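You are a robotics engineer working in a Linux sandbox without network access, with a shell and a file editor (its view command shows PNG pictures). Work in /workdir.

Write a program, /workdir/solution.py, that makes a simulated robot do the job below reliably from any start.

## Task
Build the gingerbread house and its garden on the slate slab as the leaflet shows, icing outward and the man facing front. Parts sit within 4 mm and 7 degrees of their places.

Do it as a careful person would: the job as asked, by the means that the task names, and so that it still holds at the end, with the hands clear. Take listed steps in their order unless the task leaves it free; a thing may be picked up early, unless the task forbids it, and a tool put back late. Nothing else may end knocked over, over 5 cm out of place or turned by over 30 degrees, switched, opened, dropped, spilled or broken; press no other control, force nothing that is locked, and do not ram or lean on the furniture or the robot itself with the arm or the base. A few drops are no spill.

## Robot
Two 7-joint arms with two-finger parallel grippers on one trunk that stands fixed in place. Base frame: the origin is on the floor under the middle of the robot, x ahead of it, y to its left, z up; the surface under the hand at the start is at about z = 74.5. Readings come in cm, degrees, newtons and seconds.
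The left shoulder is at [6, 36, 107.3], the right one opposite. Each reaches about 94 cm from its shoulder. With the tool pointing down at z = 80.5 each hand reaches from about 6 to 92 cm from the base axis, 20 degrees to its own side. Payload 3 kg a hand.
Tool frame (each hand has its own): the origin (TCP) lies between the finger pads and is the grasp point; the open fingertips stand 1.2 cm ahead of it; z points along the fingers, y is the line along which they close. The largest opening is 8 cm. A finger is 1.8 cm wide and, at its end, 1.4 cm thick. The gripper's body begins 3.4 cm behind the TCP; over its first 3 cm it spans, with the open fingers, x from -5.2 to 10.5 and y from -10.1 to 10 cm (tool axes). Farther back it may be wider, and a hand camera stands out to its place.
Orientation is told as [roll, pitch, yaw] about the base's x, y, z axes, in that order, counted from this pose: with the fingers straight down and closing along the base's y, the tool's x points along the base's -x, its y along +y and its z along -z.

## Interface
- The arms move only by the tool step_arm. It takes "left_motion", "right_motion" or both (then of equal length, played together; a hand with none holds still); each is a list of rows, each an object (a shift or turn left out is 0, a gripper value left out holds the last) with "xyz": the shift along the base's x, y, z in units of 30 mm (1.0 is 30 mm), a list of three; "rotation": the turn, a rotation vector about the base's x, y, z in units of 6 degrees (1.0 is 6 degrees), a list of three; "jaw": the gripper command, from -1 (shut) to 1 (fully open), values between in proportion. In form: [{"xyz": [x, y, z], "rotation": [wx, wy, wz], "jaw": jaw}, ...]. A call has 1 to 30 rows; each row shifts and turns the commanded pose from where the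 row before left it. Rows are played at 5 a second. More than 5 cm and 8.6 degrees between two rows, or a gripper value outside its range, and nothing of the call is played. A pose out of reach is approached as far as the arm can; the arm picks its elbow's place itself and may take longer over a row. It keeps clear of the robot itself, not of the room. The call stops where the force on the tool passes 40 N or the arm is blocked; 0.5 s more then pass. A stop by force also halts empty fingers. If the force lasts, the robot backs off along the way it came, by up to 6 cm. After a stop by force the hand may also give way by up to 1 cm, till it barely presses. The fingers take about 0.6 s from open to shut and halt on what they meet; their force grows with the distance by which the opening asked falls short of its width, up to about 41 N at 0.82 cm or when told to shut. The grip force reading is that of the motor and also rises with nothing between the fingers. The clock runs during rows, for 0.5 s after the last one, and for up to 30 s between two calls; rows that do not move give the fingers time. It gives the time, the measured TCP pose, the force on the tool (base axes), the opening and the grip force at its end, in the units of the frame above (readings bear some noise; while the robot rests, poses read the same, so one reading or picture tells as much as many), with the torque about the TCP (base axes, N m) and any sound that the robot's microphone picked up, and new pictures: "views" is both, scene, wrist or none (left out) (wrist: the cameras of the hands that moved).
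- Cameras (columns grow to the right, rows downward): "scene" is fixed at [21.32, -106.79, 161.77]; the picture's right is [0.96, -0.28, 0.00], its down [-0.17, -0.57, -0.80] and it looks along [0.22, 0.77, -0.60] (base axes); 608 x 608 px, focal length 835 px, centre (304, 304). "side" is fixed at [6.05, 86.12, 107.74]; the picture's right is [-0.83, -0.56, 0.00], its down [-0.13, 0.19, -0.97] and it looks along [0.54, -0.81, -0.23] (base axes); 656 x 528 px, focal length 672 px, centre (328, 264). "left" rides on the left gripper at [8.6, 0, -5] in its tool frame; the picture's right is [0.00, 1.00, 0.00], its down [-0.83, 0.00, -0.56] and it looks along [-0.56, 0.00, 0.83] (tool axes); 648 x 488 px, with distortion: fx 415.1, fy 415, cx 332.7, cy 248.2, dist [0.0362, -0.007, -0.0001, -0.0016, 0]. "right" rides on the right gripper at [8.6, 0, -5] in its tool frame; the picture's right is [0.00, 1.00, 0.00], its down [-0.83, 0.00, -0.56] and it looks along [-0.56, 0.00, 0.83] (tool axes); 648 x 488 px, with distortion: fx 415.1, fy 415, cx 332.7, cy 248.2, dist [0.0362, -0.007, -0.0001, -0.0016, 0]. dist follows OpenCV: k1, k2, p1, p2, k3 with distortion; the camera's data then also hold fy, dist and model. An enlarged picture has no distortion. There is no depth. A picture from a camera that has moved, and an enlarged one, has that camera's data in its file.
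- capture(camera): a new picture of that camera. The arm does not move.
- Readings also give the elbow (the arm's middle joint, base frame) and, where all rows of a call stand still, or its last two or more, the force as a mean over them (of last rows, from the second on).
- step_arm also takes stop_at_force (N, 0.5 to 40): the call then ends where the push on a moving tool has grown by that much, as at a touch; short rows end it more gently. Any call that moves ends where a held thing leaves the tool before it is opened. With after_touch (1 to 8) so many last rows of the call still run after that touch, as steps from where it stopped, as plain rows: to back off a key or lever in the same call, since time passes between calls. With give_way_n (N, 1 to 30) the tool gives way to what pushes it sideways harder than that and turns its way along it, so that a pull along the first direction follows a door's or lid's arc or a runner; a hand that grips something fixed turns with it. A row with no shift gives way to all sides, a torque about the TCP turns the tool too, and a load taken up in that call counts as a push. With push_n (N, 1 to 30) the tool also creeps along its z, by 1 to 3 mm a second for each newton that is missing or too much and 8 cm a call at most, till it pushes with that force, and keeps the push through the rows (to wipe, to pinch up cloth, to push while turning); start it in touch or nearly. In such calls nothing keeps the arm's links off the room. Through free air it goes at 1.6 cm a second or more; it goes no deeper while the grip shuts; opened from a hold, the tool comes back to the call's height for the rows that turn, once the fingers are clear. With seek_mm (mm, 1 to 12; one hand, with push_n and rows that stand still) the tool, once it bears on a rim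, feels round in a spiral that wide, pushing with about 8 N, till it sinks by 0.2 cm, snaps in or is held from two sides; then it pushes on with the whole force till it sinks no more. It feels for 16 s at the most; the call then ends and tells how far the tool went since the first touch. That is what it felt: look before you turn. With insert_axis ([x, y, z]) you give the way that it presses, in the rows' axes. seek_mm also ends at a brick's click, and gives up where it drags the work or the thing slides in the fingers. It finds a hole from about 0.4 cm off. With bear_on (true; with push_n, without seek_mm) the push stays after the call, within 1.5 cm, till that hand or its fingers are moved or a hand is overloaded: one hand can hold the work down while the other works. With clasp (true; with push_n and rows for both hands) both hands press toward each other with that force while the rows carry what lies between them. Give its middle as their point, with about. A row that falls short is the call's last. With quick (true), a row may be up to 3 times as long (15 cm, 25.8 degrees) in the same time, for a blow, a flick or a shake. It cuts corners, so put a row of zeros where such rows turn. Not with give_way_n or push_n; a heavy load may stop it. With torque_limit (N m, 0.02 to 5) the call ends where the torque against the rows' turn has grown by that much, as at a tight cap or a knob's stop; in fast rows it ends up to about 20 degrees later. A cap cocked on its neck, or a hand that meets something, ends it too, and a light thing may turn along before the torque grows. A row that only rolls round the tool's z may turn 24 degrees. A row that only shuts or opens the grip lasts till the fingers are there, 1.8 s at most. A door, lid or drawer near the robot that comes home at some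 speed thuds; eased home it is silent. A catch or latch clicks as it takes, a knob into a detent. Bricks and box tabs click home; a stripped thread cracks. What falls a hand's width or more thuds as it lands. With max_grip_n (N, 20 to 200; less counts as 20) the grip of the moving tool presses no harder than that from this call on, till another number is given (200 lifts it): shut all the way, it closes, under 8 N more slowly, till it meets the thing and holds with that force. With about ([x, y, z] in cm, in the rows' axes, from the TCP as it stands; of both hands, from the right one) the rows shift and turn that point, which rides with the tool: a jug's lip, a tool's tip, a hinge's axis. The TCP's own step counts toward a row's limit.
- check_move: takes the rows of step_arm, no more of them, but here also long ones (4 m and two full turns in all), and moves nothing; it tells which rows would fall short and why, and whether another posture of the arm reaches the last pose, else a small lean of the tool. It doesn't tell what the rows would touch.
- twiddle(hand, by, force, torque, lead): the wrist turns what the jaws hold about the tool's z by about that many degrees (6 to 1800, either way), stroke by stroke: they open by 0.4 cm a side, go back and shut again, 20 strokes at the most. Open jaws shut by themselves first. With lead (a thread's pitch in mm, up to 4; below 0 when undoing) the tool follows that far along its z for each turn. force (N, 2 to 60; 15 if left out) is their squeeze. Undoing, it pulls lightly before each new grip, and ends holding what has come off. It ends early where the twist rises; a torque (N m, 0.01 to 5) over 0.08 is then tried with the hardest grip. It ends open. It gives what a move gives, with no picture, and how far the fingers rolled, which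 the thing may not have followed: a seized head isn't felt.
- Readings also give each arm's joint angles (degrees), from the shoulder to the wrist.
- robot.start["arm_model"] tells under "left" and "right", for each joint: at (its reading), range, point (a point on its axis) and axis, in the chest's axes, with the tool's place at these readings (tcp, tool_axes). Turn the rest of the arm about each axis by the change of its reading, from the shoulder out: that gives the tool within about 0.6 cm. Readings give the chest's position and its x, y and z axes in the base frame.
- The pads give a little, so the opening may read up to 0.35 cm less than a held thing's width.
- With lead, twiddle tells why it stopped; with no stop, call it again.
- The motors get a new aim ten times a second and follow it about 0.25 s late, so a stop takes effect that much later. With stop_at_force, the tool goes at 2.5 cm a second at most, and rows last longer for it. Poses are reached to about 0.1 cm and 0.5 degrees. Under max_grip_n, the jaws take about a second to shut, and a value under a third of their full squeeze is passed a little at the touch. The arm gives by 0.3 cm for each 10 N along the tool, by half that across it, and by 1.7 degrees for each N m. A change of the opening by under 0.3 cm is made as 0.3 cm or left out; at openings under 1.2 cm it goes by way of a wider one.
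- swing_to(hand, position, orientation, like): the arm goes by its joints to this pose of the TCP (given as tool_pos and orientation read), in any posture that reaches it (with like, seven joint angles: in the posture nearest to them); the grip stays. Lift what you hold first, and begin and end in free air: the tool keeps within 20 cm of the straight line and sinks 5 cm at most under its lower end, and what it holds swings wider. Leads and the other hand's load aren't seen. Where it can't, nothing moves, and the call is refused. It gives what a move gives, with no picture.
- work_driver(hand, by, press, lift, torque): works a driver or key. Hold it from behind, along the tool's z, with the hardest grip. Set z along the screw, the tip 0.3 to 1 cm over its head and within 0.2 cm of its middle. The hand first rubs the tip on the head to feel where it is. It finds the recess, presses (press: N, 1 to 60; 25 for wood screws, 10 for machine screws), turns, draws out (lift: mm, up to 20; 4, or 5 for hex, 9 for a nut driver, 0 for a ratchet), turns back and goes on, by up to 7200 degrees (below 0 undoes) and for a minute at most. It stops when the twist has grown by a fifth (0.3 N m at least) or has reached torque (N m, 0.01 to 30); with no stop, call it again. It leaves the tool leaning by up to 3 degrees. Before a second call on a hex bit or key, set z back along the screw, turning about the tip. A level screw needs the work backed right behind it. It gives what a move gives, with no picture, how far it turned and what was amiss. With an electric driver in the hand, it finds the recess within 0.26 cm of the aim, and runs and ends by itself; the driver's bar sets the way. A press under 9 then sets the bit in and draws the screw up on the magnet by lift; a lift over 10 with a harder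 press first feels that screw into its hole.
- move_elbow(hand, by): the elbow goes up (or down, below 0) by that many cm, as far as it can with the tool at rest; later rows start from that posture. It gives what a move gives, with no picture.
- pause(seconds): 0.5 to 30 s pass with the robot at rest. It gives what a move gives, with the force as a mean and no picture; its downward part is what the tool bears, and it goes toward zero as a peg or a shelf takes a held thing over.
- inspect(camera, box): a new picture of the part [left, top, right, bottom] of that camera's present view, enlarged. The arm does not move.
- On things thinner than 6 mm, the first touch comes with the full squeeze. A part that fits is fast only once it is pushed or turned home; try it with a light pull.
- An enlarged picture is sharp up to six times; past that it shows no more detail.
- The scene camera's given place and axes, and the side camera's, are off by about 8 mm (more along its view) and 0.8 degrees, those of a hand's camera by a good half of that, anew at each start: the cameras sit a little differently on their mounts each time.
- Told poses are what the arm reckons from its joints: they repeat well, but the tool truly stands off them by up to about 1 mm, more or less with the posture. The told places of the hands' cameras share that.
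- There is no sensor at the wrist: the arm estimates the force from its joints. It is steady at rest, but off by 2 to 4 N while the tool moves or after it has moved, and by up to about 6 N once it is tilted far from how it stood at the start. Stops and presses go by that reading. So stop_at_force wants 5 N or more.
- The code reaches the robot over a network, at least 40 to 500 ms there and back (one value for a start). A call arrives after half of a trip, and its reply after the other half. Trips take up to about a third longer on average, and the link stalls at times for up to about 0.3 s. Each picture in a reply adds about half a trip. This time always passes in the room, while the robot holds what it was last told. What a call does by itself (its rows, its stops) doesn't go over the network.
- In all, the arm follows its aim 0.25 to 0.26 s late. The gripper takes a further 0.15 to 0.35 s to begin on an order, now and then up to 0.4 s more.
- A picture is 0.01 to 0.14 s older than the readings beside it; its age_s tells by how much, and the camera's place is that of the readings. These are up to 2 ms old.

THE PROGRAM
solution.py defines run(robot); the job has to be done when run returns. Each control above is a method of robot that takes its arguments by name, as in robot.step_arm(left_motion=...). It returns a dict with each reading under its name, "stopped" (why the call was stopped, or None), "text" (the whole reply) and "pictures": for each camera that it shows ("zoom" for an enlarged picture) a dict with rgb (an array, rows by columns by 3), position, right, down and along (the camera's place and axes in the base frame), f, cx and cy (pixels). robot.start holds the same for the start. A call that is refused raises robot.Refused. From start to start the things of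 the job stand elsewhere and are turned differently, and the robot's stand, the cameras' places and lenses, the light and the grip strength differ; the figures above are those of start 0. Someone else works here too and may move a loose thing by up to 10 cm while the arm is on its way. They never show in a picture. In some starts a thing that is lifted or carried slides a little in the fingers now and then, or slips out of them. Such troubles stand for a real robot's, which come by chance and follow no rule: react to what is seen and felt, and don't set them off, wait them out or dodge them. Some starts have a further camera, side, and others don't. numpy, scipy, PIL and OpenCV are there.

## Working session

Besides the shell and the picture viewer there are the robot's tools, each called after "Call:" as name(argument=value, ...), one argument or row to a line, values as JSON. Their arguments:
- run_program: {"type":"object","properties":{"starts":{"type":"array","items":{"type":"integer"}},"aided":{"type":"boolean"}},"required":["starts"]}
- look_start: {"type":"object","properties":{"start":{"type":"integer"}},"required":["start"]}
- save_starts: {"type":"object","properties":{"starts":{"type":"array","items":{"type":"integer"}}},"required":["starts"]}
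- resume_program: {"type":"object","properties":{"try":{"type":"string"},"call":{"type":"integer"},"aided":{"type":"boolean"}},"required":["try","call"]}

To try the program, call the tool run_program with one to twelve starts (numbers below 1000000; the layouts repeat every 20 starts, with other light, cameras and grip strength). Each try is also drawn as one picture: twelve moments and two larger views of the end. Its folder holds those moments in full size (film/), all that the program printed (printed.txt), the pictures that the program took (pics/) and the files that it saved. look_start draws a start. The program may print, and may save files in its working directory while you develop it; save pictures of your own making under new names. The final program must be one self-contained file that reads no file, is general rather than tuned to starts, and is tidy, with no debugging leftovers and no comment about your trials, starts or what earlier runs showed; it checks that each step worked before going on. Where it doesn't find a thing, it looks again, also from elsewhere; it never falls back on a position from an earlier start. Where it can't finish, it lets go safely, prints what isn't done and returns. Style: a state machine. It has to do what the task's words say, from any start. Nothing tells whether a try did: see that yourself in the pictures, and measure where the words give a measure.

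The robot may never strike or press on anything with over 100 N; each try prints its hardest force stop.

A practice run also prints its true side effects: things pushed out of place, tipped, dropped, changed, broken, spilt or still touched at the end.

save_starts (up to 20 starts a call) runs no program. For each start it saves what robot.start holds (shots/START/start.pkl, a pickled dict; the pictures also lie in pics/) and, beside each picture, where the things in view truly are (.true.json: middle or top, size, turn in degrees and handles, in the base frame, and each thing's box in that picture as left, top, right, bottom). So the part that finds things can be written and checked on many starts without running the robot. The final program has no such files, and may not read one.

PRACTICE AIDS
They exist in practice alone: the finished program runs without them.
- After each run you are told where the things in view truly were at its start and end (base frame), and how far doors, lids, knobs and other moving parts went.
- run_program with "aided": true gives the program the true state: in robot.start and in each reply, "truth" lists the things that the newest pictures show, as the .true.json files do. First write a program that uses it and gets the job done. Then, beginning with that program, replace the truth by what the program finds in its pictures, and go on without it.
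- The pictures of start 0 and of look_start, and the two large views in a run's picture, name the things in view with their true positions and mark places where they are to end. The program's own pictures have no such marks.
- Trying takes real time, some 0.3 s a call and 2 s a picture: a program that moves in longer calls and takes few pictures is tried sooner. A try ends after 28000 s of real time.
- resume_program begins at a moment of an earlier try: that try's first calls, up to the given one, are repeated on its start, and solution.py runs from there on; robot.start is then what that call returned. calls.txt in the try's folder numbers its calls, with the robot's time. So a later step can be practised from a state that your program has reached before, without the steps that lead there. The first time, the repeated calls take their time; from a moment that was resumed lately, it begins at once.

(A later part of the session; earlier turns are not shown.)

View /tmp/scenes0.png

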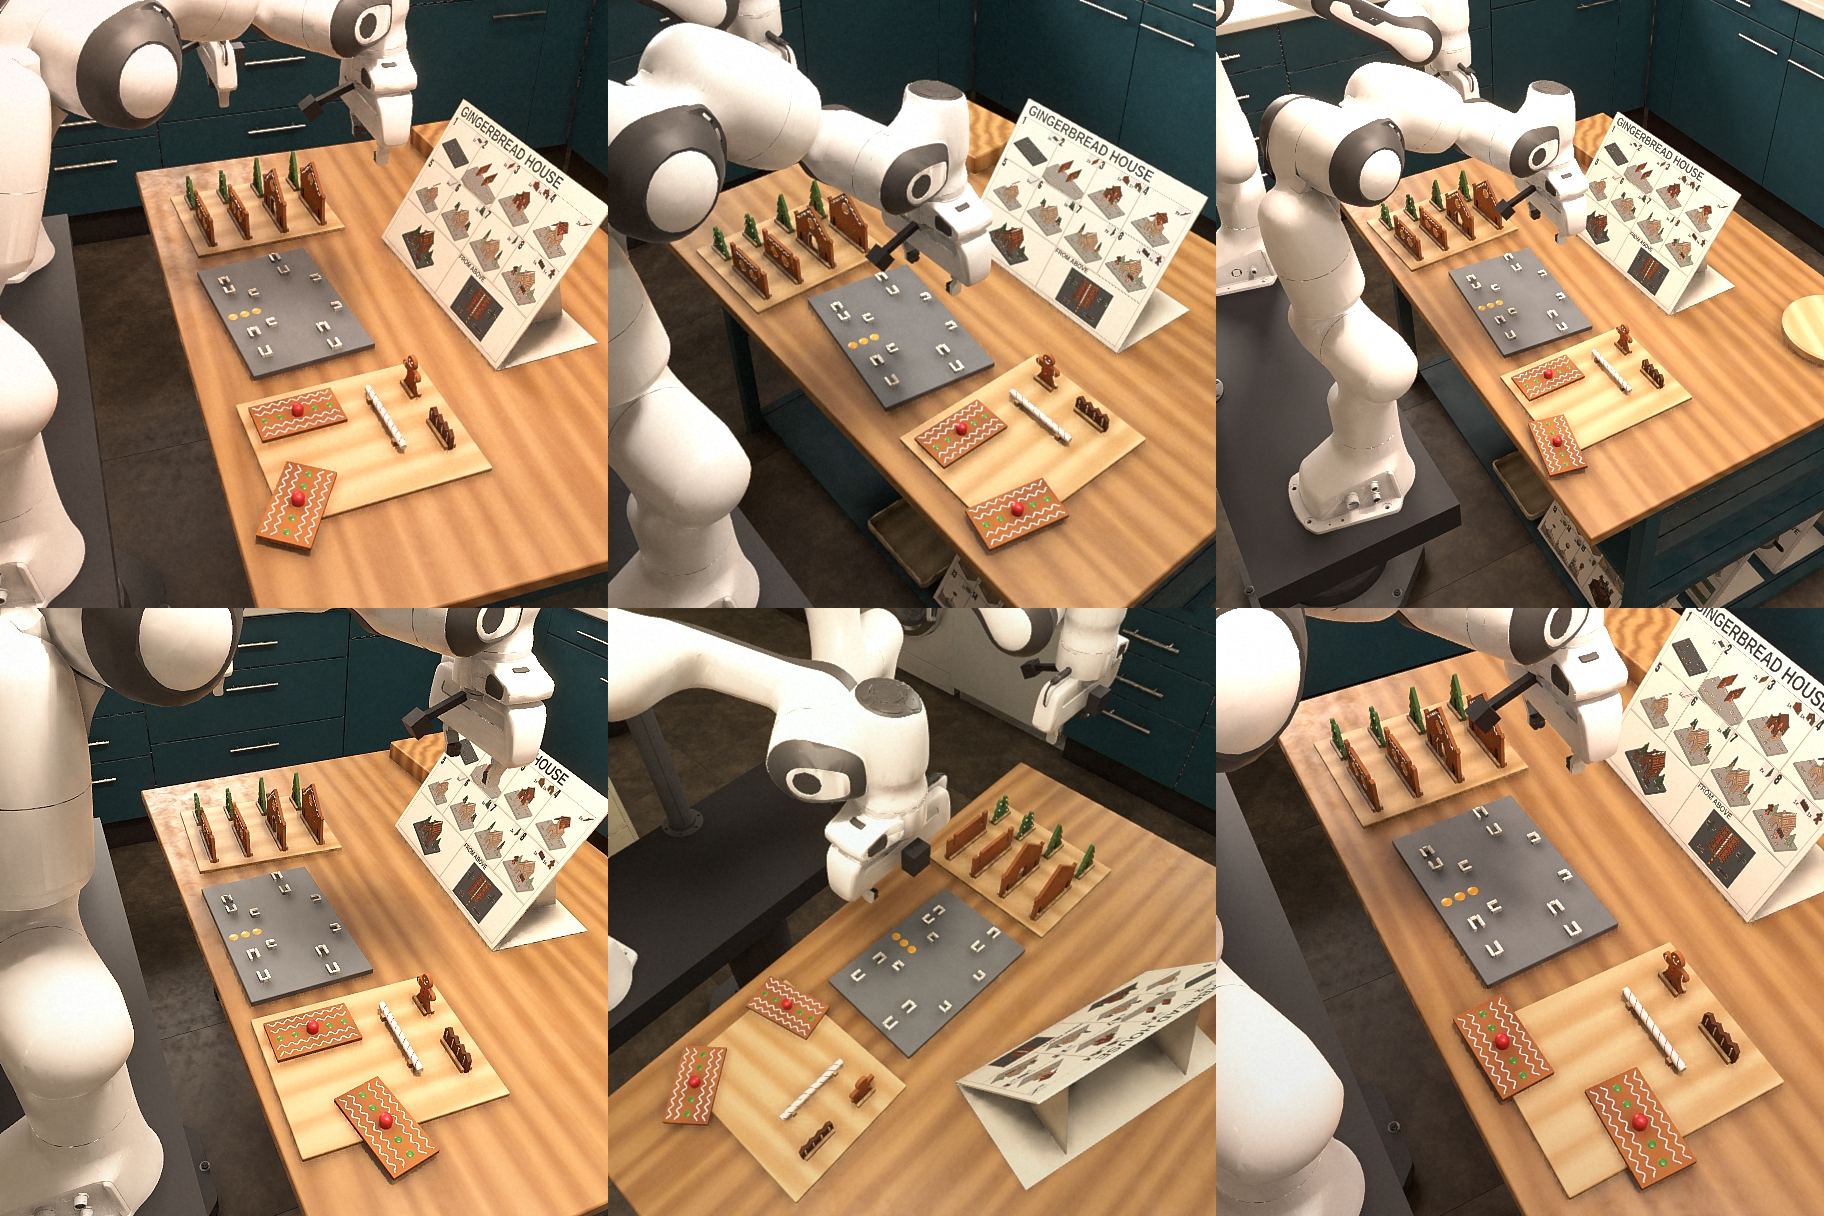

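View /tmp/scenes1.png

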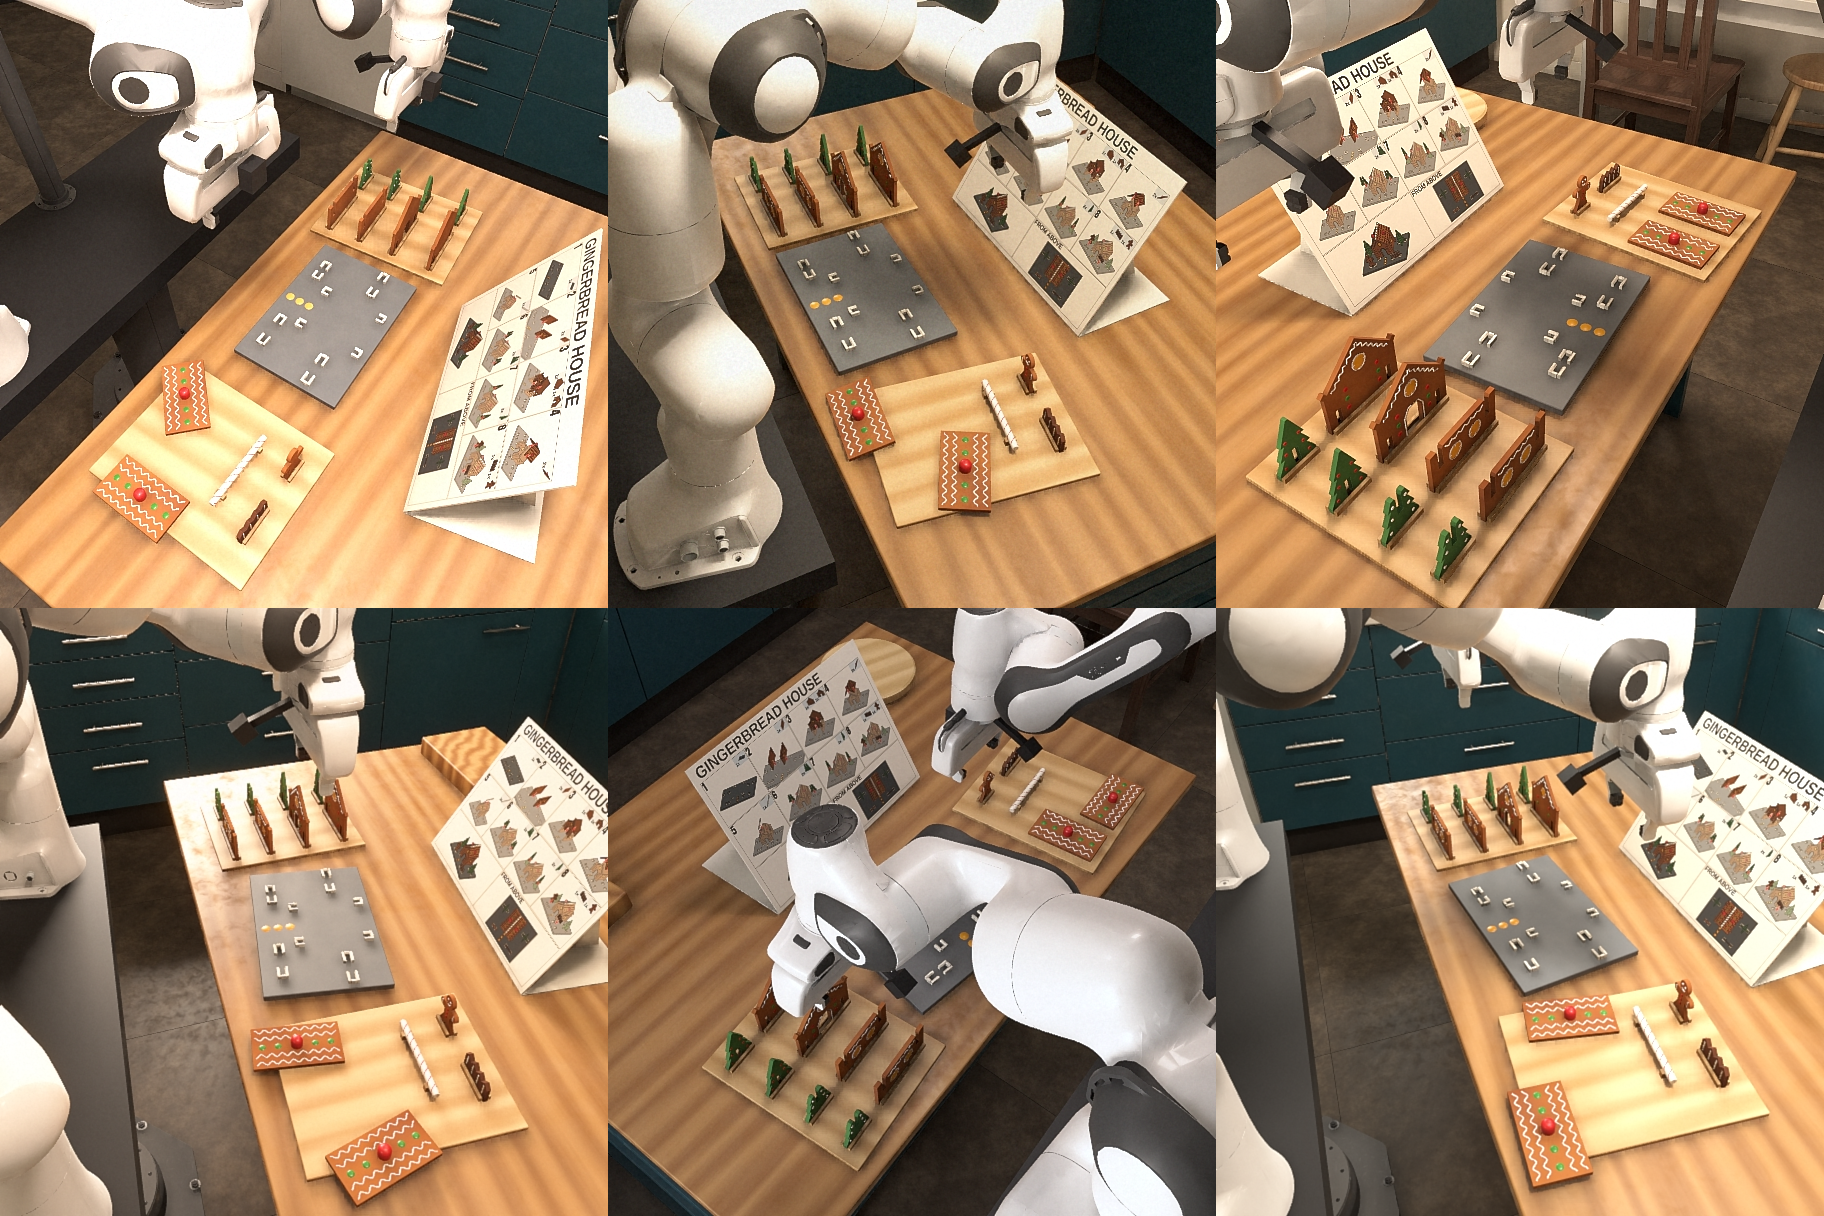

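View /tmp/scenes2.png

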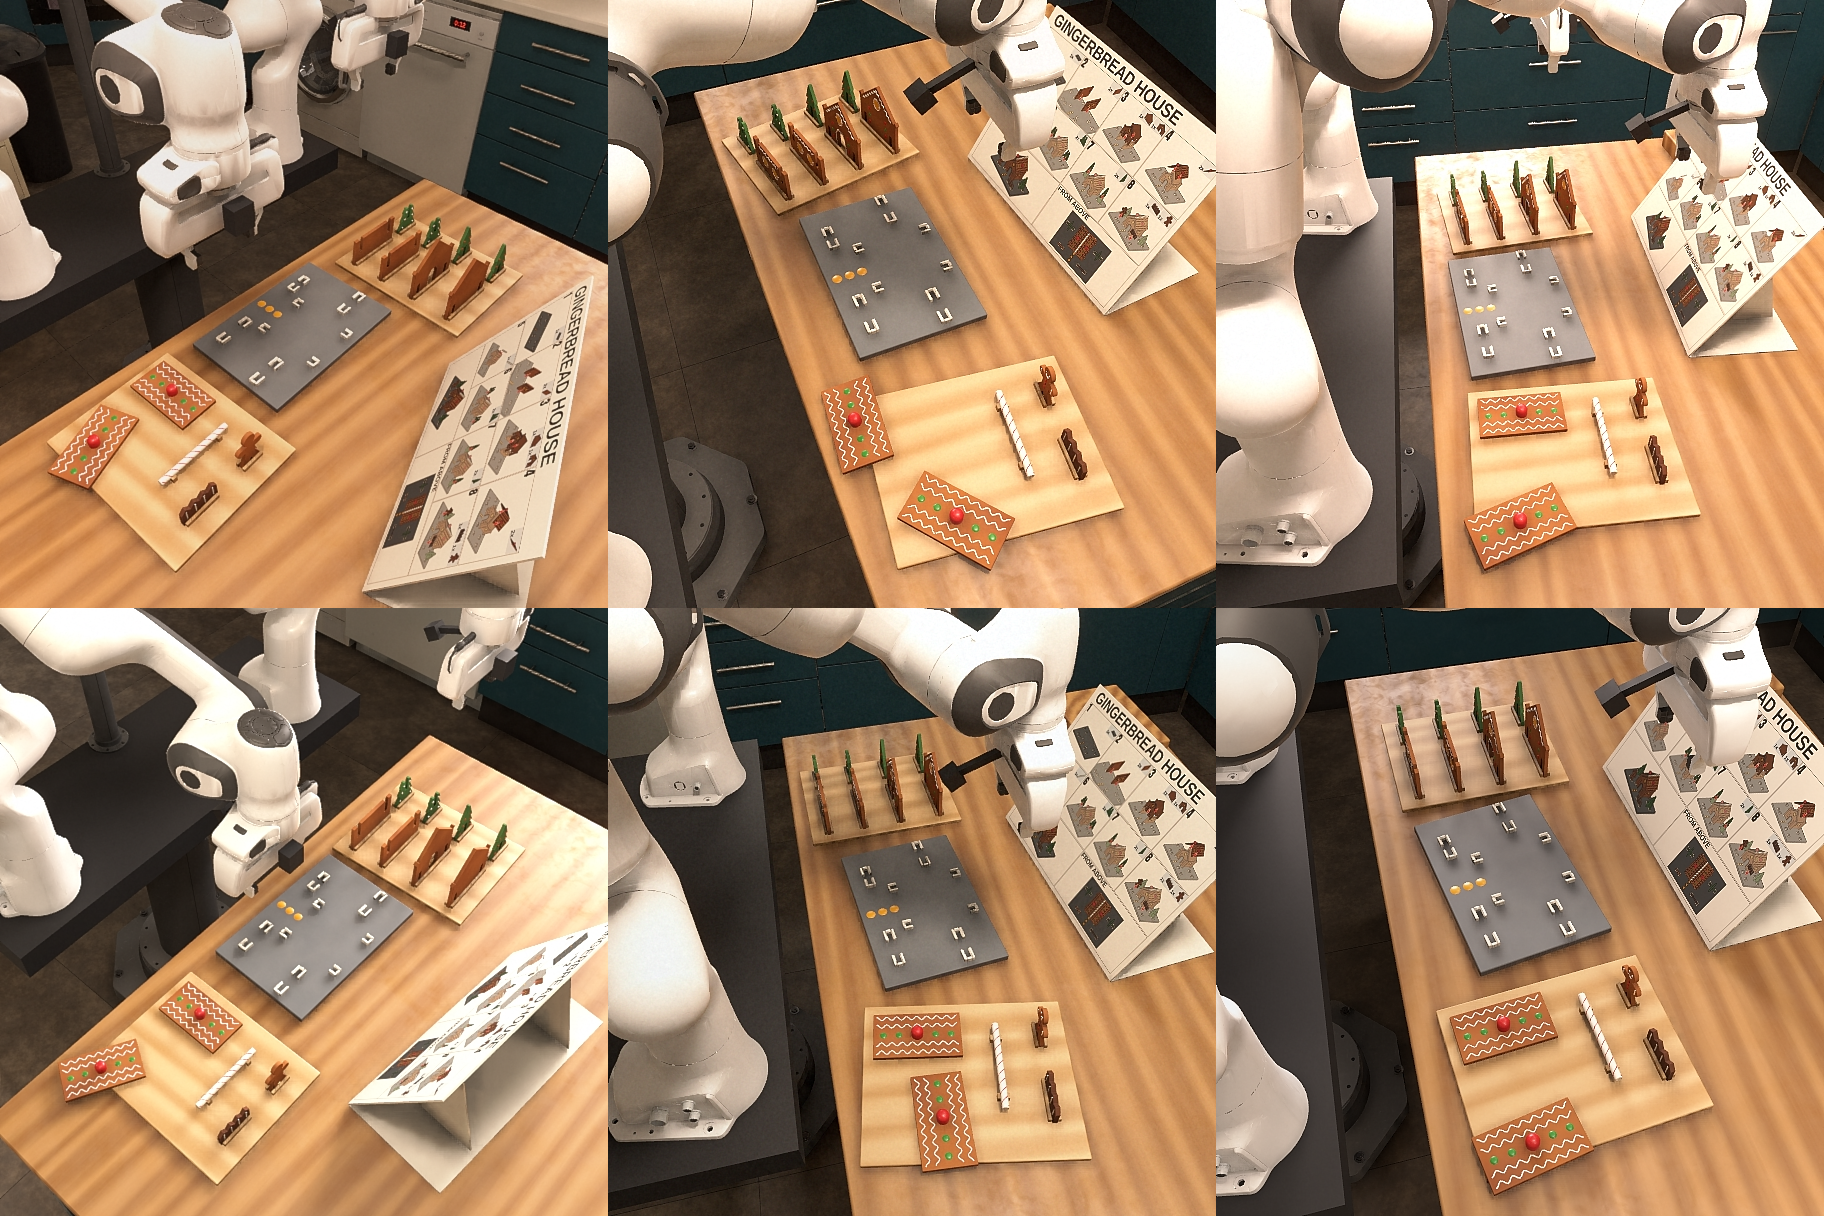

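```bash
cd /workdir; python3 - <<'E'
import json,glob,pickle,numpy as np
for n in range(20):
    th={}
    L=[]
    for f in glob.glob(f'shots/{n}/pics/*.true.json'):
        for t in json.load(open(f))['things']:
            k=(t['name'],tuple(t['centre']))
            th[k]=t
    s=pickle.load(open(f'shots/{n}/start.pkl','rb'))
    print(n,'L',s['left_tool_pos'],s['left_orientation'],'R',s['right_tool_pos'],s['right_orientation'],s['chest position'],list(s['pictures']))
    o=[]
    for k in sorted(th):
        t=th[k]
        if any(a in k[0] for a in['slab','roof','board','leaflet','man','candy']):
            o.append(f"{k[0].split()[-1]}{t['centre']}@{t['yaw']:.0f}")
    print('   ',' '.join(o))
E
```

```text
0 L [48.12, 41.49, 100.17] [0.0, 0.0, 0.0] R [63.01, -0.56, 106.67] [0.0, 0.0, 0.0] [0.0, -0.01, 107.31] ['scene', 'right', 'left', 'side']
    stick[57.0, -27.3, 76.6]@4 board[53.3, 37.2, 75.3]@-86 leaflet[85.9, 0.6, 87.8]@-85 man[63.2, -21.9, 78.6]@-87 roof[40.6, -38.4, 76.4]@147 roof[45.2, -22.4, 76.4]@-87 slab[49.8, 3.9, 75.6]@-84
1 L [53.57, 21.23, 108.79] [0.0, 0.1, -0.1] R [52.17, -26.67, 100.63] [0.0, 0.0, 0.1] [0.0, 0.02, 107.3] ['scene', 'right', 'left', 'side']
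    stick[61.5, -42.5, 76.6]@1 board[54.8, 19.8, 75.3]@-90 man[68.0, -37.5, 78.6]@-90 roof[46.5, -53.1, 76.4]@77 roof[50.0, -37.0, 76.4]@-90 board[57.0, -43.5, 75.4]@-90 slab[56.6, -12.1, 75.6]@-99
2 L [54.04, 24.48, 107.08] [0.0, 0.0, 0.0] R [51.04, -20.82, 104.02] [0.0, 0.0, 0.1] [0.0, 0.0, 107.31] ['scene', 'right', 'left', 'side']
    stick[56.5, -37.5, 76.6]@1 board[50.1, 26.9, 75.3]@-86 man[63.0, -32.5, 78.6]@-90 roof[37.4, -47.6, 76.4]@-13 roof[45.0, -32.0, 76.4]@-90 board[52.0, -38.5, 75.4]@-90 slab[52.1, -7.5, 75.6]@-95
3 L [40.84, 34.99, 106.93] [0.0, 0.0, 0.0] R [63.73, -17.06, 110.36] [0.0, 0.0, 0.0] [0.0, -0.0, 107.31] ['scene', 'right', 'left', 'side']
    stick[48.9, -32.0, 76.6]@0 board[47.6, 30.8, 75.3]@-93 leaflet[84.4, 0.3, 87.8]@-94 man[55.6, -27.3, 78.6]@-92 roof[37.6, -26.2, 76.4]@-92 roof[40.6, -43.9, 76.4]@-170 slab[41.3, -2.1, 75.6]@-90
4 L [46.89, 47.48, 106.4] [0.2, 0.0, -0.1] R [48.5, 0.82, 107.28] [0.0, 0.0, 0.1] [0.01, 0.01, 107.31] ['scene', 'right', 'left', 'side']
    stick[51.5, -22.5, 76.6]@1 board[46.7, 40.3, 75.3]@-92 man[58.0, -17.5, 78.6]@-90 roof[36.5, -34.5, 76.4]@39 roof[36.8, -15.1, 76.4]@103 board[47.0, -23.5, 75.4]@-90 slab[49.4, 8.3, 75.6]@-93
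5 L [56.56, 36.9, 102.89] [0.0, 0.0, 0.0] R [51.5, -11.03, 102.98] [0.0, 0.0, 0.0] [-0.01, 0.01, 107.29] ['scene', 'right', 'left', 'side']
    stick[51.5, -37.5, 76.6]@0 board[47.1, 27.2, 75.3]@-89 leaflet[84.0, -8.0, 87.8]@-92 man[58.0, -32.5, 78.6]@-90 roof[34.0, -30.4, 76.4]@-177 roof[43.2, -47.1, 76.4]@178 slab[46.1, -5.7, 75.6]@-88
6 L [47.65, 37.12, 99.8] [0.0, -0.1, 0.0] R [40.73, -5.15, 106.08] [0.0, 0.0, 0.1] [-0.0, 0.01, 107.29] ['scene', 'right', 'left', 'side']
    stick[56.5, -28.1, 76.6]@0 board[50.9, 35.2, 75.3]@-87 man[63.1, -23.3, 78.6]@-91 roof[41.0, -22.7, 76.4]@-135 roof[46.7, -39.3, 76.4]@89 board[52.0, -29.0, 75.4]@-91 slab[52.5, 4.7, 75.6]@-90
7 L [61.07, 31.84, 105.96] [0.0, 0.0, 0.1] R [57.92, -17.85, 102.5] [0.0, -0.1, 0.1] [-0.01, 0.01, 107.31] ['scene', 'right', 'left', 'side']
    stick[46.6, -38.5, 76.6]@-8 board[42.5, 25.0, 75.3]@-91 leaflet[75.4, -7.3, 87.8]@-87 man[53.7, -34.4, 78.6]@-98 roof[27.6, -29.7, 76.4]@-5 roof[37.7, -44.6, 76.4]@-28 slab[38.5, -4.8, 75.6]@-89
8 L [60.6, 31.9, 109.91] [0.0, 0.0, 0.1] R [62.69, -22.54, 101.92] [0.0, 0.0, 0.0] [-0.01, 0.0, 107.31] ['scene', 'right', 'left', 'side']
    stick[54.2, -37.4, 76.6]@-7 leaflet[86.7, -12.7, 87.8]@-90 man[61.1, -33.0, 78.6]@-95 roof[42.3, -41.9, 76.4]@-95 roof[43.2, -30.9, 76.4]@-95 board[49.6, -38.0, 75.4]@-95 slab[52.9, -5.1, 75.6]@-88
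9 L [53.25, 39.45, 106.57] [0.0, 0.0, 0.0] R [48.43, -2.59, 109.96] [0.0, 0.0, 0.0] [-0.01, -0.02, 107.32] ['scene', 'right', 'left', 'side']
    stick[56.5, -27.9, 76.6]@-1 board[53.4, 36.3, 75.3]@-90 man[63.2, -23.2, 78.6]@-93 roof[40.7, -20.5, 76.4]@80 roof[46.5, -39.8, 76.4]@104 board[51.9, -28.7, 75.4]@-93 slab[51.0, 3.4, 75.6]@-99
10 L [44.58, 28.89, 103.37] [0.0, 0.0, 0.0] R [55.55, -16.25, 100.59] [0.0, 0.0, 0.0] [0.0, -0.01, 107.3] ['scene', 'right', 'left', 'side']
    stick[55.9, -36.2, 76.6]@4 board[50.3, 30.3, 75.3]@-86 man[62.0, -30.7, 78.6]@-85 roof[41.6, -44.3, 76.4]@-178 roof[44.0, -31.7, 76.4]@-85 board[51.5, -37.6, 75.4]@-85 slab[50.4, -1.8, 75.6]@-99
11 L [52.47, 30.42, 104.72] [0.0, 0.0, 0.0] R [65.06, -13.77, 101.29] [0.0, 0.0, 0.0] [-0.0, -0.01, 107.3] ['scene', 'right', 'left', 'side']
    stick[61.5, -33.4, 76.6]@-6 board[57.9, 31.1, 75.3]@-87 leaflet[90.6, -6.2, 87.8]@-88 man[68.4, -29.0, 78.6]@-95 roof[43.2, -40.5, 76.4]@175 roof[52.8, -24.6, 76.4]@-102 slab[56.6, -1.2, 75.6]@-83
12 L [45.99, 23.73, 110.12] [0.0, 0.0, 0.0] R [59.02, -22.59, 104.92] [0.0, 0.0, 0.1] [0.0, 0.0, 107.33] ['scene', 'right', 'left', 'side']
    stick[65.4, -36.5, 76.6]@5 board[63.8, 24.4, 75.3]@-89 man[71.5, -31.0, 78.6]@-85 roof[53.2, -46.0, 76.4]@23 roof[53.5, -31.9, 76.4]@-85 board[61.0, -37.8, 75.4]@-85 slab[56.8, -7.0, 75.6]@-88
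13 L [56.81, 33.02, 104.84] [0.0, -0.1, 0.1] R [67.63, -11.79, 107.39] [0.0, 0.0, 0.0] [0.0, -0.01, 107.3] ['scene', 'right', 'left', 'side']
    stick[61.9, -37.3, 76.6]@-7 board[56.0, 30.8, 75.3]@-79 leaflet[92.5, -2.3, 87.8]@-85 man[69.0, -33.2, 78.6]@-98 roof[42.7, -27.3, 76.3]@-5 roof[49.9, -44.8, 76.4]@38 slab[57.2, -2.3, 75.6]@-90
14 L [51.06, 35.42, 105.96] [0.0, 0.0, 0.0] R [63.07, -11.52, 106.42] [0.0, 0.0, 0.0] [0.03, 0.0, 107.31] ['scene', 'right', 'left', 'side']
    stick[46.7, -33.6, 76.6]@-1 board[42.4, 28.3, 75.3]@-85 leaflet[76.3, 0.9, 87.8]@-94 man[53.4, -28.9, 78.6]@-93 roof[32.4, -44.8, 76.4]@-74 roof[35.5, -27.5, 76.4]@-93 slab[38.4, -2.9, 75.6]@-87
15 L [56.89, 25.93, 110.35] [0.0, 0.0, 0.0] R [51.75, -19.7, 99.93] [0.0, 0.0, 0.1] [0.02, -0.01, 107.3] ['scene', 'right', 'left', 'side']
    stick[61.5, -42.5, 76.6]@2 board[57.0, 19.6, 75.3]@-88 man[68.0, -37.5, 78.6]@-90 roof[44.9, -54.4, 76.4]@-29 roof[50.0, -37.0, 76.4]@-90 board[57.0, -43.5, 75.4]@-90 slab[53.4, -10.6, 75.6]@-92
16 L [51.29, 24.09, 104.44] [0.0, -0.1, 0.0] R [53.57, -18.96, 101.1] [0.0, 0.0, 0.0] [0.01, 0.02, 107.28] ['scene', 'right', 'left', 'side']
    stick[45.5, -44.6, 76.6]@-12 board[39.9, 20.8, 75.3]@-89 leaflet[75.2, -12.3, 87.8]@-85 man[52.9, -40.9, 78.6]@-101 roof[35.3, -37.0, 76.4]@-101 roof[35.8, -50.1, 76.4]@174 slab[41.4, -11.6, 75.6]@-85
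17 L [45.81, 24.08, 109.67] [0.0, 0.0, 0.0] R [64.22, -17.3, 107.91] [0.0, 0.1, 0.0] [-0.0, 0.0, 107.29] ['scene', 'right', 'left', 'side']
    stick[51.3, -36.9, 76.6]@5 board[47.5, 24.4, 75.3]@-89 leaflet[80.4, -5.5, 87.8]@-87 man[57.4, -31.5, 78.6]@-86 roof[39.1, -48.4, 76.4]@-81 roof[39.4, -32.2, 76.4]@-86 slab[46.5, -6.4, 75.6]@-82
18 L [54.04, 33.19, 110.06] [-0.1, 0.0, 0.1] R [56.01, -23.76, 103.22] [0.0, 0.0, 0.0] [-0.0, -0.01, 107.3] ['scene', 'right', 'left', 'side']
    stick[54.5, -38.6, 76.6]@5 board[51.3, 25.6, 75.3]@-86 man[60.6, -33.2, 78.6]@-86 roof[42.6, -33.9, 76.4]@-86 roof[43.8, -49.2, 76.4]@169 board[50.0, -39.9, 75.4]@-86 slab[54.4, -6.9, 75.6]@-76
19 L [52.94, 22.0, 105.15] [-0.2, 0.0, -0.2] R [61.56, -27.04, 108.22] [0.0, 0.0, 0.0] [0.02, 0.02, 107.3] ['scene', 'right', 'left', 'side']
    stick[56.7, -42.5, 76.6]@-4 board[53.4, 24.6, 75.3]@-88 leaflet[85.6, -10.9, 87.8]@-94 man[63.4, -37.7, 78.6]@-92 roof[39.7, -47.2, 76.4]@-57 roof[47.0, -35.4, 76.4]@-93 slab[48.9, -7.6, 75.6]@-85
```

```bash
mkdir -p /workdir/dev; cd /workdir; cat > dev/base.py <<'E'
import numpy as np, cv2, pickle, time
from scipy.spatial.transform import Rotation as Rot
R0=np.diag([-1.,1.,-1.])
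def ori2R(o): return Rot.from_euler('xyz',o,degrees=True).as_matrix()@R0
def R2ori(R): return Rot.from_matrix(R@R0.T).as_euler('xyz',degrees=True)
class Arm:
    def __init__(s,robot,side):
        s.r=robot; s.side=side; s.upd(robot.start)
    def upd(s,o):
        s.o=o; s.p=np.array(o[s.side+'_tool_pos']); s.R=ori2R(o[s.side+'_orientation'])
    def rows(s,p,R,step=4.0,rstep=8.0,jaw=None):
        d=np.array(p)-s.p; w=Rot.from_matrix(R@s.R.T).as_rotvec(degrees=True)
        n=max(1,int(np.ceil(max(np.linalg.norm(d)/step,np.linalg.norm(w)/rstep))))
        row={'xyz':list(d/n/3),'rotation':list(w/n/6)}
        if jaw is not None: row['jaw']=jaw
        return [dict(row) for _ in range(n)]
    def go(s,p,o=None,step=4.0,jaw=None,**k):
        R=s.R if o is None else (ori2R(o) if np.ndim(o)==1 else o)
        rows=s.rows(p,R,step,jaw=jaw)
        while rows:
            o=s.r.step_arm(**{s.side+'_motion':rows[:30]},**k); rows=rows[30:]
            s.upd(o)
            if o['stopped']: print('STOP',o['stopped']); break
        print(s.side,'at',s.p,o[s.side+'_orientation'],o[s.side+'_joint angles'])
        return o
E
cat dev/base.py > solution.py; cat >> solution.py <<'E'
def run(robot):
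    L=Arm(robot,'left'); R=Arm(robot,'right')
    print(robot.start.get('truth'))
    o=R.go([62,-1,104],[0,-25,0],views='wrist')
    print(o['text'])
    W,H=648,488
    for i in range(3):
        for j in range(4):
            robot.inspect(camera='right',box=[j*150,i*150,j*150+200,i*150+180])
E
```

```text
(no output)
```

Call:
run_program(
  starts=[0],
  aided=true,
)

```text
start 0: the program crashed; ended at 4 s after 5 calls; force stops 0; side effects: none; picture: runs/002_start0/film.png
truly, at the start (base frame, cm): slate slab middle [49.8, 3.9, 75.6], turned -84.0 degrees; gingerbread wall middle [42.1, 32.5, 78.3], turned -86.0 degrees; gingerbread door gable middle [56.5, 33.4, 80.9], turned -86.0 degrees; short biscuit tree middle [41.3, 43.9, 78.3], turned -86.0 degrees; tall biscuit tree middle [55.8, 44.9, 79.3], turned -86.0 degrees; gingerbread roof middle [45.2, -22.4, 76.4], turned -87.0 degrees; gingerbread wall middle [49.0, 32.9, 78.3], turned -86.0 degrees; gingerbread plain gable middle [64.5, 33.9, 80.9], turned -86.0 degrees; short biscuit tree middle [48.3, 44.4, 78.3], turned -86.0 degrees; tall biscuit tree middle [63.8, 45.4, 79.3], turned -86.0 degrees; gingerbread roof middle [40.6, -38.4, 76.4], turned 147.0 degrees; gingerbread man middle [63.2, -21.9, 78.6], turned -87.0 degrees; chocolate biscuit fence middle [63.7, -31.9, 77.0], turned -87.0 degrees; candy stick middle [57.0, -27.3, 76.6], turned 4.0 degrees; first biscuit board middle [53.3, 37.2, 75.3], turned -86.0 degrees; gingerbread leaflet middle [85.9, 0.6, 87.8], turned -85.0 degrees
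truly, at the end (base frame, cm): slate slab middle [49.8, 3.9, 75.6], turned -84.0 degrees; gingerbread wall middle [42.1, 32.5, 78.3], turned -86.0 degrees; gingerbread door gable middle [56.5, 33.4, 80.9], turned -86.0 degrees; short biscuit tree middle [41.3, 43.9, 78.3], turned -86.0 degrees; tall biscuit tree middle [55.8, 44.9, 79.3], turned -86.0 degrees; gingerbread roof middle [45.2, -22.4, 76.4], turned -87.0 degrees; gingerbread wall middle [49.0, 32.9, 78.3], turned -86.0 degrees; gingerbread plain gable middle [64.5, 33.9, 80.9], turned -86.0 degrees; short biscuit tree middle [48.3, 44.4, 78.3], turned -86.0 degrees; tall biscuit tree middle [63.8, 45.4, 79.3], turned -86.0 degrees; gingerbread roof middle [40.6, -38.4, 76.4], turned 147.0 degrees; gingerbread man middle [63.2, -21.9, 78.6], turned -87.0 degrees; chocolate biscuit fence middle [63.7, -31.9, 77.0], turned -87.0 degrees; candy stick middle [57.0, -27.3, 76.6], turned 4.0 degrees; first biscuit board middle [53.3, 37.2, 75.3], turned -86.0 degrees; gingerbread leaflet middle [85.9, 0.6, 87.8], turned -85.0 degrees
'name': 'tall biscuit tree', 'centre': [63.8, 45.4, 79.3], 'size': [5.6, 0.7, 8.0], 'yaw': -86.0, 'tilt': 0, 'foot_top_z': [75.3, 83.3]}, {'name': 'gingerbread roof', 'centre': [40.6, -38.4, 76.4], 'size': [7.2, 13.0, 2.3], 'yaw': 147.0, 'tilt': 0, 'foot_top_z': [75.3, 77.6]}, {'name': 'gingerbread man', 'centre': [63.2, -21.9, 78.6], 'size': [4.8, 0.7, 6.6], 'yaw': -87.0, 'tilt': 0, 'foot_top_z': [75.3, 81.9]}, {'name': 'chocolate biscuit fence', 'centre': [63.7, -31.9, 77.0], 'size': [6.4, 0.7, 3.4], 'yaw': -87.0, 'tilt': 0, 'foot_top_z': [75.3, 78.7]}, {'name': 'candy stick', 'centre': [57.0, -27.3, 76.6], 'size': [1.0, 1.0, 13.0], 'yaw': 4.0, 'tilt': 90, 'foot_top_z': [76.1, 77.1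]}, {'name': 'first biscuit board', 'centre': [53.3, 37.2, 75.3], 'size': [24.0, 30.0, 1.6], 'yaw': -86.0, 'tilt': 0, 'foot_top_z': [74.5, 76.1]}, {'name': 'gingerbread leaflet', 'centre': [85.9, 0.6, 87.8], 'size': [42.0, 19.3, 26.5], 'yaw': -85.0, 'tilt': 0, 'foot_top_z': [74.5, 101.0]}]
right at [ 62.05  -0.98 103.99] [-0.2, -25.2, -0.1] [34.2, 12.5, -0.5, 113.5, -24.4, 35.2, 51.6]
clock: 1.6
left_tool_pos: [48.11, 41.5, 100.16]
left_orientation: [0.0, 0.0, 0.0]
left_ft_force: [0.1, 1.0, 1.1]
left_torque: [-0.05, 0.05, 0.0]
left_grip_width: 8.01
left_finger_force: 0.0
left_joint angles: [-9.5, -15.7, 2.1, 146.9, 0.8, 48.9, -8.0]
left_elbow: [5.4, 35.59, 140.01]
right_tool_pos: [62.05, -0.98, 103.99]
right_orientation: [-0.2, -25.2, -0.1]
right_ft_force: [-0.1, 2.2, 0.1]
right_torque: [-0.24, 0.13, -0.32]
right_grip_width: 8.01
right_finger_force: 0.1
right_joint angles: [34.2, 12.5, -0.5, 113.5, -24.4, 35.2, 51.6]
right_elbow: [18.41, -27.72, 136.41]
right joints allow a turn about the tool's z of: [70.0, -270.0]
chest position: [0.0, 0.0, 107.31]
chest axes: [[1.0, 0.0, 0.0], [0.0, 1.0, -0.0001], [0.0, 0.0001, 1.0]]
Traceback (most recent call last):
  File "solution.py", line 34, in run
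    robot.inspect(camera='right',box=[j*150,i*150,j*150+200,i*150+180])
    ~~~~~~~~~~~~~^^^^^^^^^^^^^^^^^^^^^^^^^^^^^^^^^^^^^^^^^^^^^^^^^^^^^^
Refused: 650 is not a number from 0 to 648
```

```bash
cd /workdir; ls -R runs/002_start0; cat runs/002_start0/calls.txt; cat runs/002_start0/pics/*zoom*.json | head -3
```

```text
runs/002_start0:
calls.txt
film
film.png
pics
printed.txt
solution.py

runs/002_start0/film:
00_0s.png
01_0s.png
02_0s.png
03_0s.png
04_0s.png
05_0s.png
06_4s.png
07_4s.png
08_4s.png
09_4s.png
10_4s.png
11_4s.png

runs/002_start0/pics:
000_left.json
000_left.png
000_right.json
000_right.png
000_scene.json
000_scene.png
000_side.json
000_side.png
001_right.json
001_right.png
002_zoom.json
002_zoom.png
003_zoom.json
003_zoom.png
004_zoom.json
004_zoom.png
1 1.6 s step_arm
2 2.2 s inspect
3 2.8 s inspect
4 3.5 s inspect
{"position": [52.15, -0.97, 104.96], "right": [0.0028, 1.0, -0.0024], "down": [0.5109, 0.0007, 0.8596], "along": [0.8596, -0.0037, -0.5109], "f": 1139.4, "cx": 899.4, "cy": 670.5, "age_s": 0.112}{"position": [52.15, -0.97, 104.96], "right": [0.0029, 1.0, -0.0025], "down": [0.5111, 0.0008, 0.8596], "along": [0.8595, -0.0038, -0.5111], "f": 1138.9, "cx": 548.2, "cy": 672.9, "age_s": 0.089}{"position": [52.15, -0.97, 104.96], "right": [0.0029, 1.0, -0.0025], "down": [0.5111, 0.0008, 0.8596], "along": [0.8595, -0.0037, -0.5111], "f": 1141.0, "cx": 139.8, "cy": 673.9, "age_s": 0.1}
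```

View /workdir/runs/002_start0/film.png

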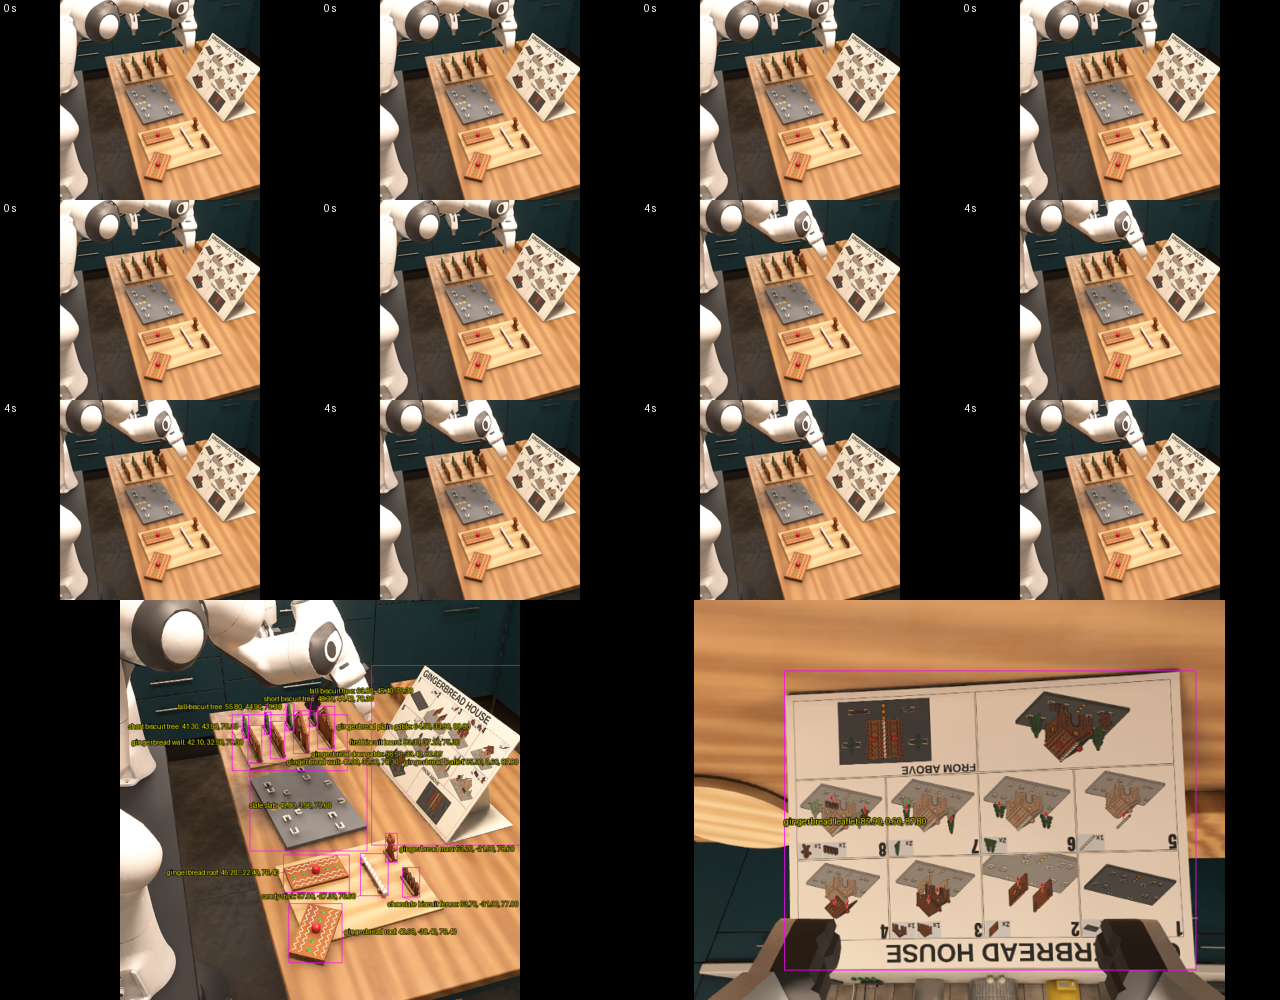

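```bash
cd /workdir; cat dev/base.py > solution.py; cat >> solution.py <<'E'
def run(robot):
    L=Arm(robot,'left'); R=Arm(robot,'right')
    o=R.go([62,-1,104],[0,-25,0],views='wrist')
    B=[[150,105,320,215],[370,100,550,210]]
    for y in (200,305):
        for x in (105,228,348,470):
            B.append([x,y,x+135,y+120])
    for i,b in enumerate(B):
        o=robot.inspect(camera='right',box=b)
        cv2.imwrite(f'leaf{i}.png',o['pictures']['zoom']['rgb'][::-1,::-1,::-1])
        print(o['pictures']['zoom']['rgb'].shape)
E
```

```text
(no output)
```

Call:
run_program(
  starts=[0],
)

```text
start 0: the program ran to its end; ended at 8 s after 11 calls; force stops 0; side effects: none; picture: runs/003_start0/film.png
truly, at the start (base frame, cm): slate slab middle [49.8, 3.9, 75.6], turned -84.0 degrees; gingerbread wall middle [42.1, 32.5, 78.3], turned -86.0 degrees; gingerbread door gable middle [56.5, 33.4, 80.9], turned -86.0 degrees; short biscuit tree middle [41.3, 43.9, 78.3], turned -86.0 degrees; tall biscuit tree middle [55.8, 44.9, 79.3], turned -86.0 degrees; gingerbread roof middle [45.2, -22.4, 76.4], turned -87.0 degrees; gingerbread wall middle [49.0, 32.9, 78.3], turned -86.0 degrees; gingerbread plain gable middle [64.5, 33.9, 80.9], turned -86.0 degrees; short biscuit tree middle [48.3, 44.4, 78.3], turned -86.0 degrees; tall biscuit tree middle [63.8, 45.4, 79.3], turned -86.0 degrees; gingerbread roof middle [40.6, -38.4, 76.4], turned 147.0 degrees; gingerbread man middle [63.2, -21.9, 78.6], turned -87.0 degrees; chocolate biscuit fence middle [63.7, -31.9, 77.0], turned -87.0 degrees; candy stick middle [57.0, -27.3, 76.6], turned 4.0 degrees; first biscuit board middle [53.3, 37.2, 75.3], turned -86.0 degrees; gingerbread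 leaflet middle [85.9, 0.6, 87.8], turned -85.0 degrees
truly, at the end (base frame, cm): slate slab middle [49.8, 3.9, 75.6], turned -84.0 degrees; gingerbread wall middle [42.1, 32.5, 78.3], turned -86.0 degrees; gingerbread door gable middle [56.5, 33.4, 80.9], turned -86.0 degrees; short biscuit tree middle [41.3, 43.9, 78.3], turned -86.0 degrees; tall biscuit tree middle [55.8, 44.9, 79.3], turned -86.0 degrees; gingerbread roof middle [45.2, -22.4, 76.4], turned -87.0 degrees; gingerbread wall middle [49.0, 32.9, 78.3], turned -86.0 degrees; gingerbread plain gable middle [64.5, 33.9, 80.9], turned -86.0 degrees; short biscuit tree middle [48.3, 44.4, 78.3], turned -86.0 degrees; tall biscuit tree middle [63.8, 45.4, 79.3], turned -86.0 degrees; gingerbread roof middle [40.6, -38.4, 76.4], turned 147.0 degrees; gingerbread man middle [63.2, -21.9, 78.6], turned -87.0 degrees; chocolate biscuit fence middle [63.7, -31.9, 77.0], turned -87.0 degrees; candy stick middle [57.0, -27.3, 76.6], turned 4.0 degrees; first biscuit board middle [53.3, 37.2, 75.3], turned -86.0 degrees; gingerbread leaflet middle [85.9, 0.6, 87.8], turned -85.0 degrees
right at [ 62.02  -1.01 103.97] [0.1, -25.2, -0.2] [34.2, 12.5, -0.5, 113.7, -24.2, 34.9, 51.5]
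(488, 648, 3)
(488, 648, 3)
(488, 648, 3)
(488, 648, 3)
(488, 648, 3)
(488, 648, 3)
(488, 648, 3)
(488, 648, 3)
(488, 648, 3)
(488, 648, 3)
```

```bash
cd /workdir/runs/003_start0; ls; python3 - <<'E'
from PIL import Image
def sheet(ids,name,c=2):
    W=Image.new('RGB',(648*c,488*((len(ids)+c-1)//c)))
    for i,n in enumerate(ids): W.paste(Image.open(f'leaf{n}.png'),(648*(i%c),488*(i//c)))
    W.save(name)
sheet([9,8,7,6],'/tmp/a.png');sheet([5,4,3,2],'/tmp/b.png');
W=Image.new('RGB',(648*2,488))
sheet([1,0],'/tmp/c.png')
im=Image.open('/tmp/c.png'); im.resize((im.width*3//2,im.height*3//2),Image.LANCZOS).save('/tmp/c.png')
E
```

```text
calls.txt
film
film.png
leaf0.png
leaf1.png
leaf2.png
leaf3.png
leaf4.png
leaf5.png
leaf6.png
leaf7.png
leaf8.png
leaf9.png
pics
printed.txt
solution.py
```

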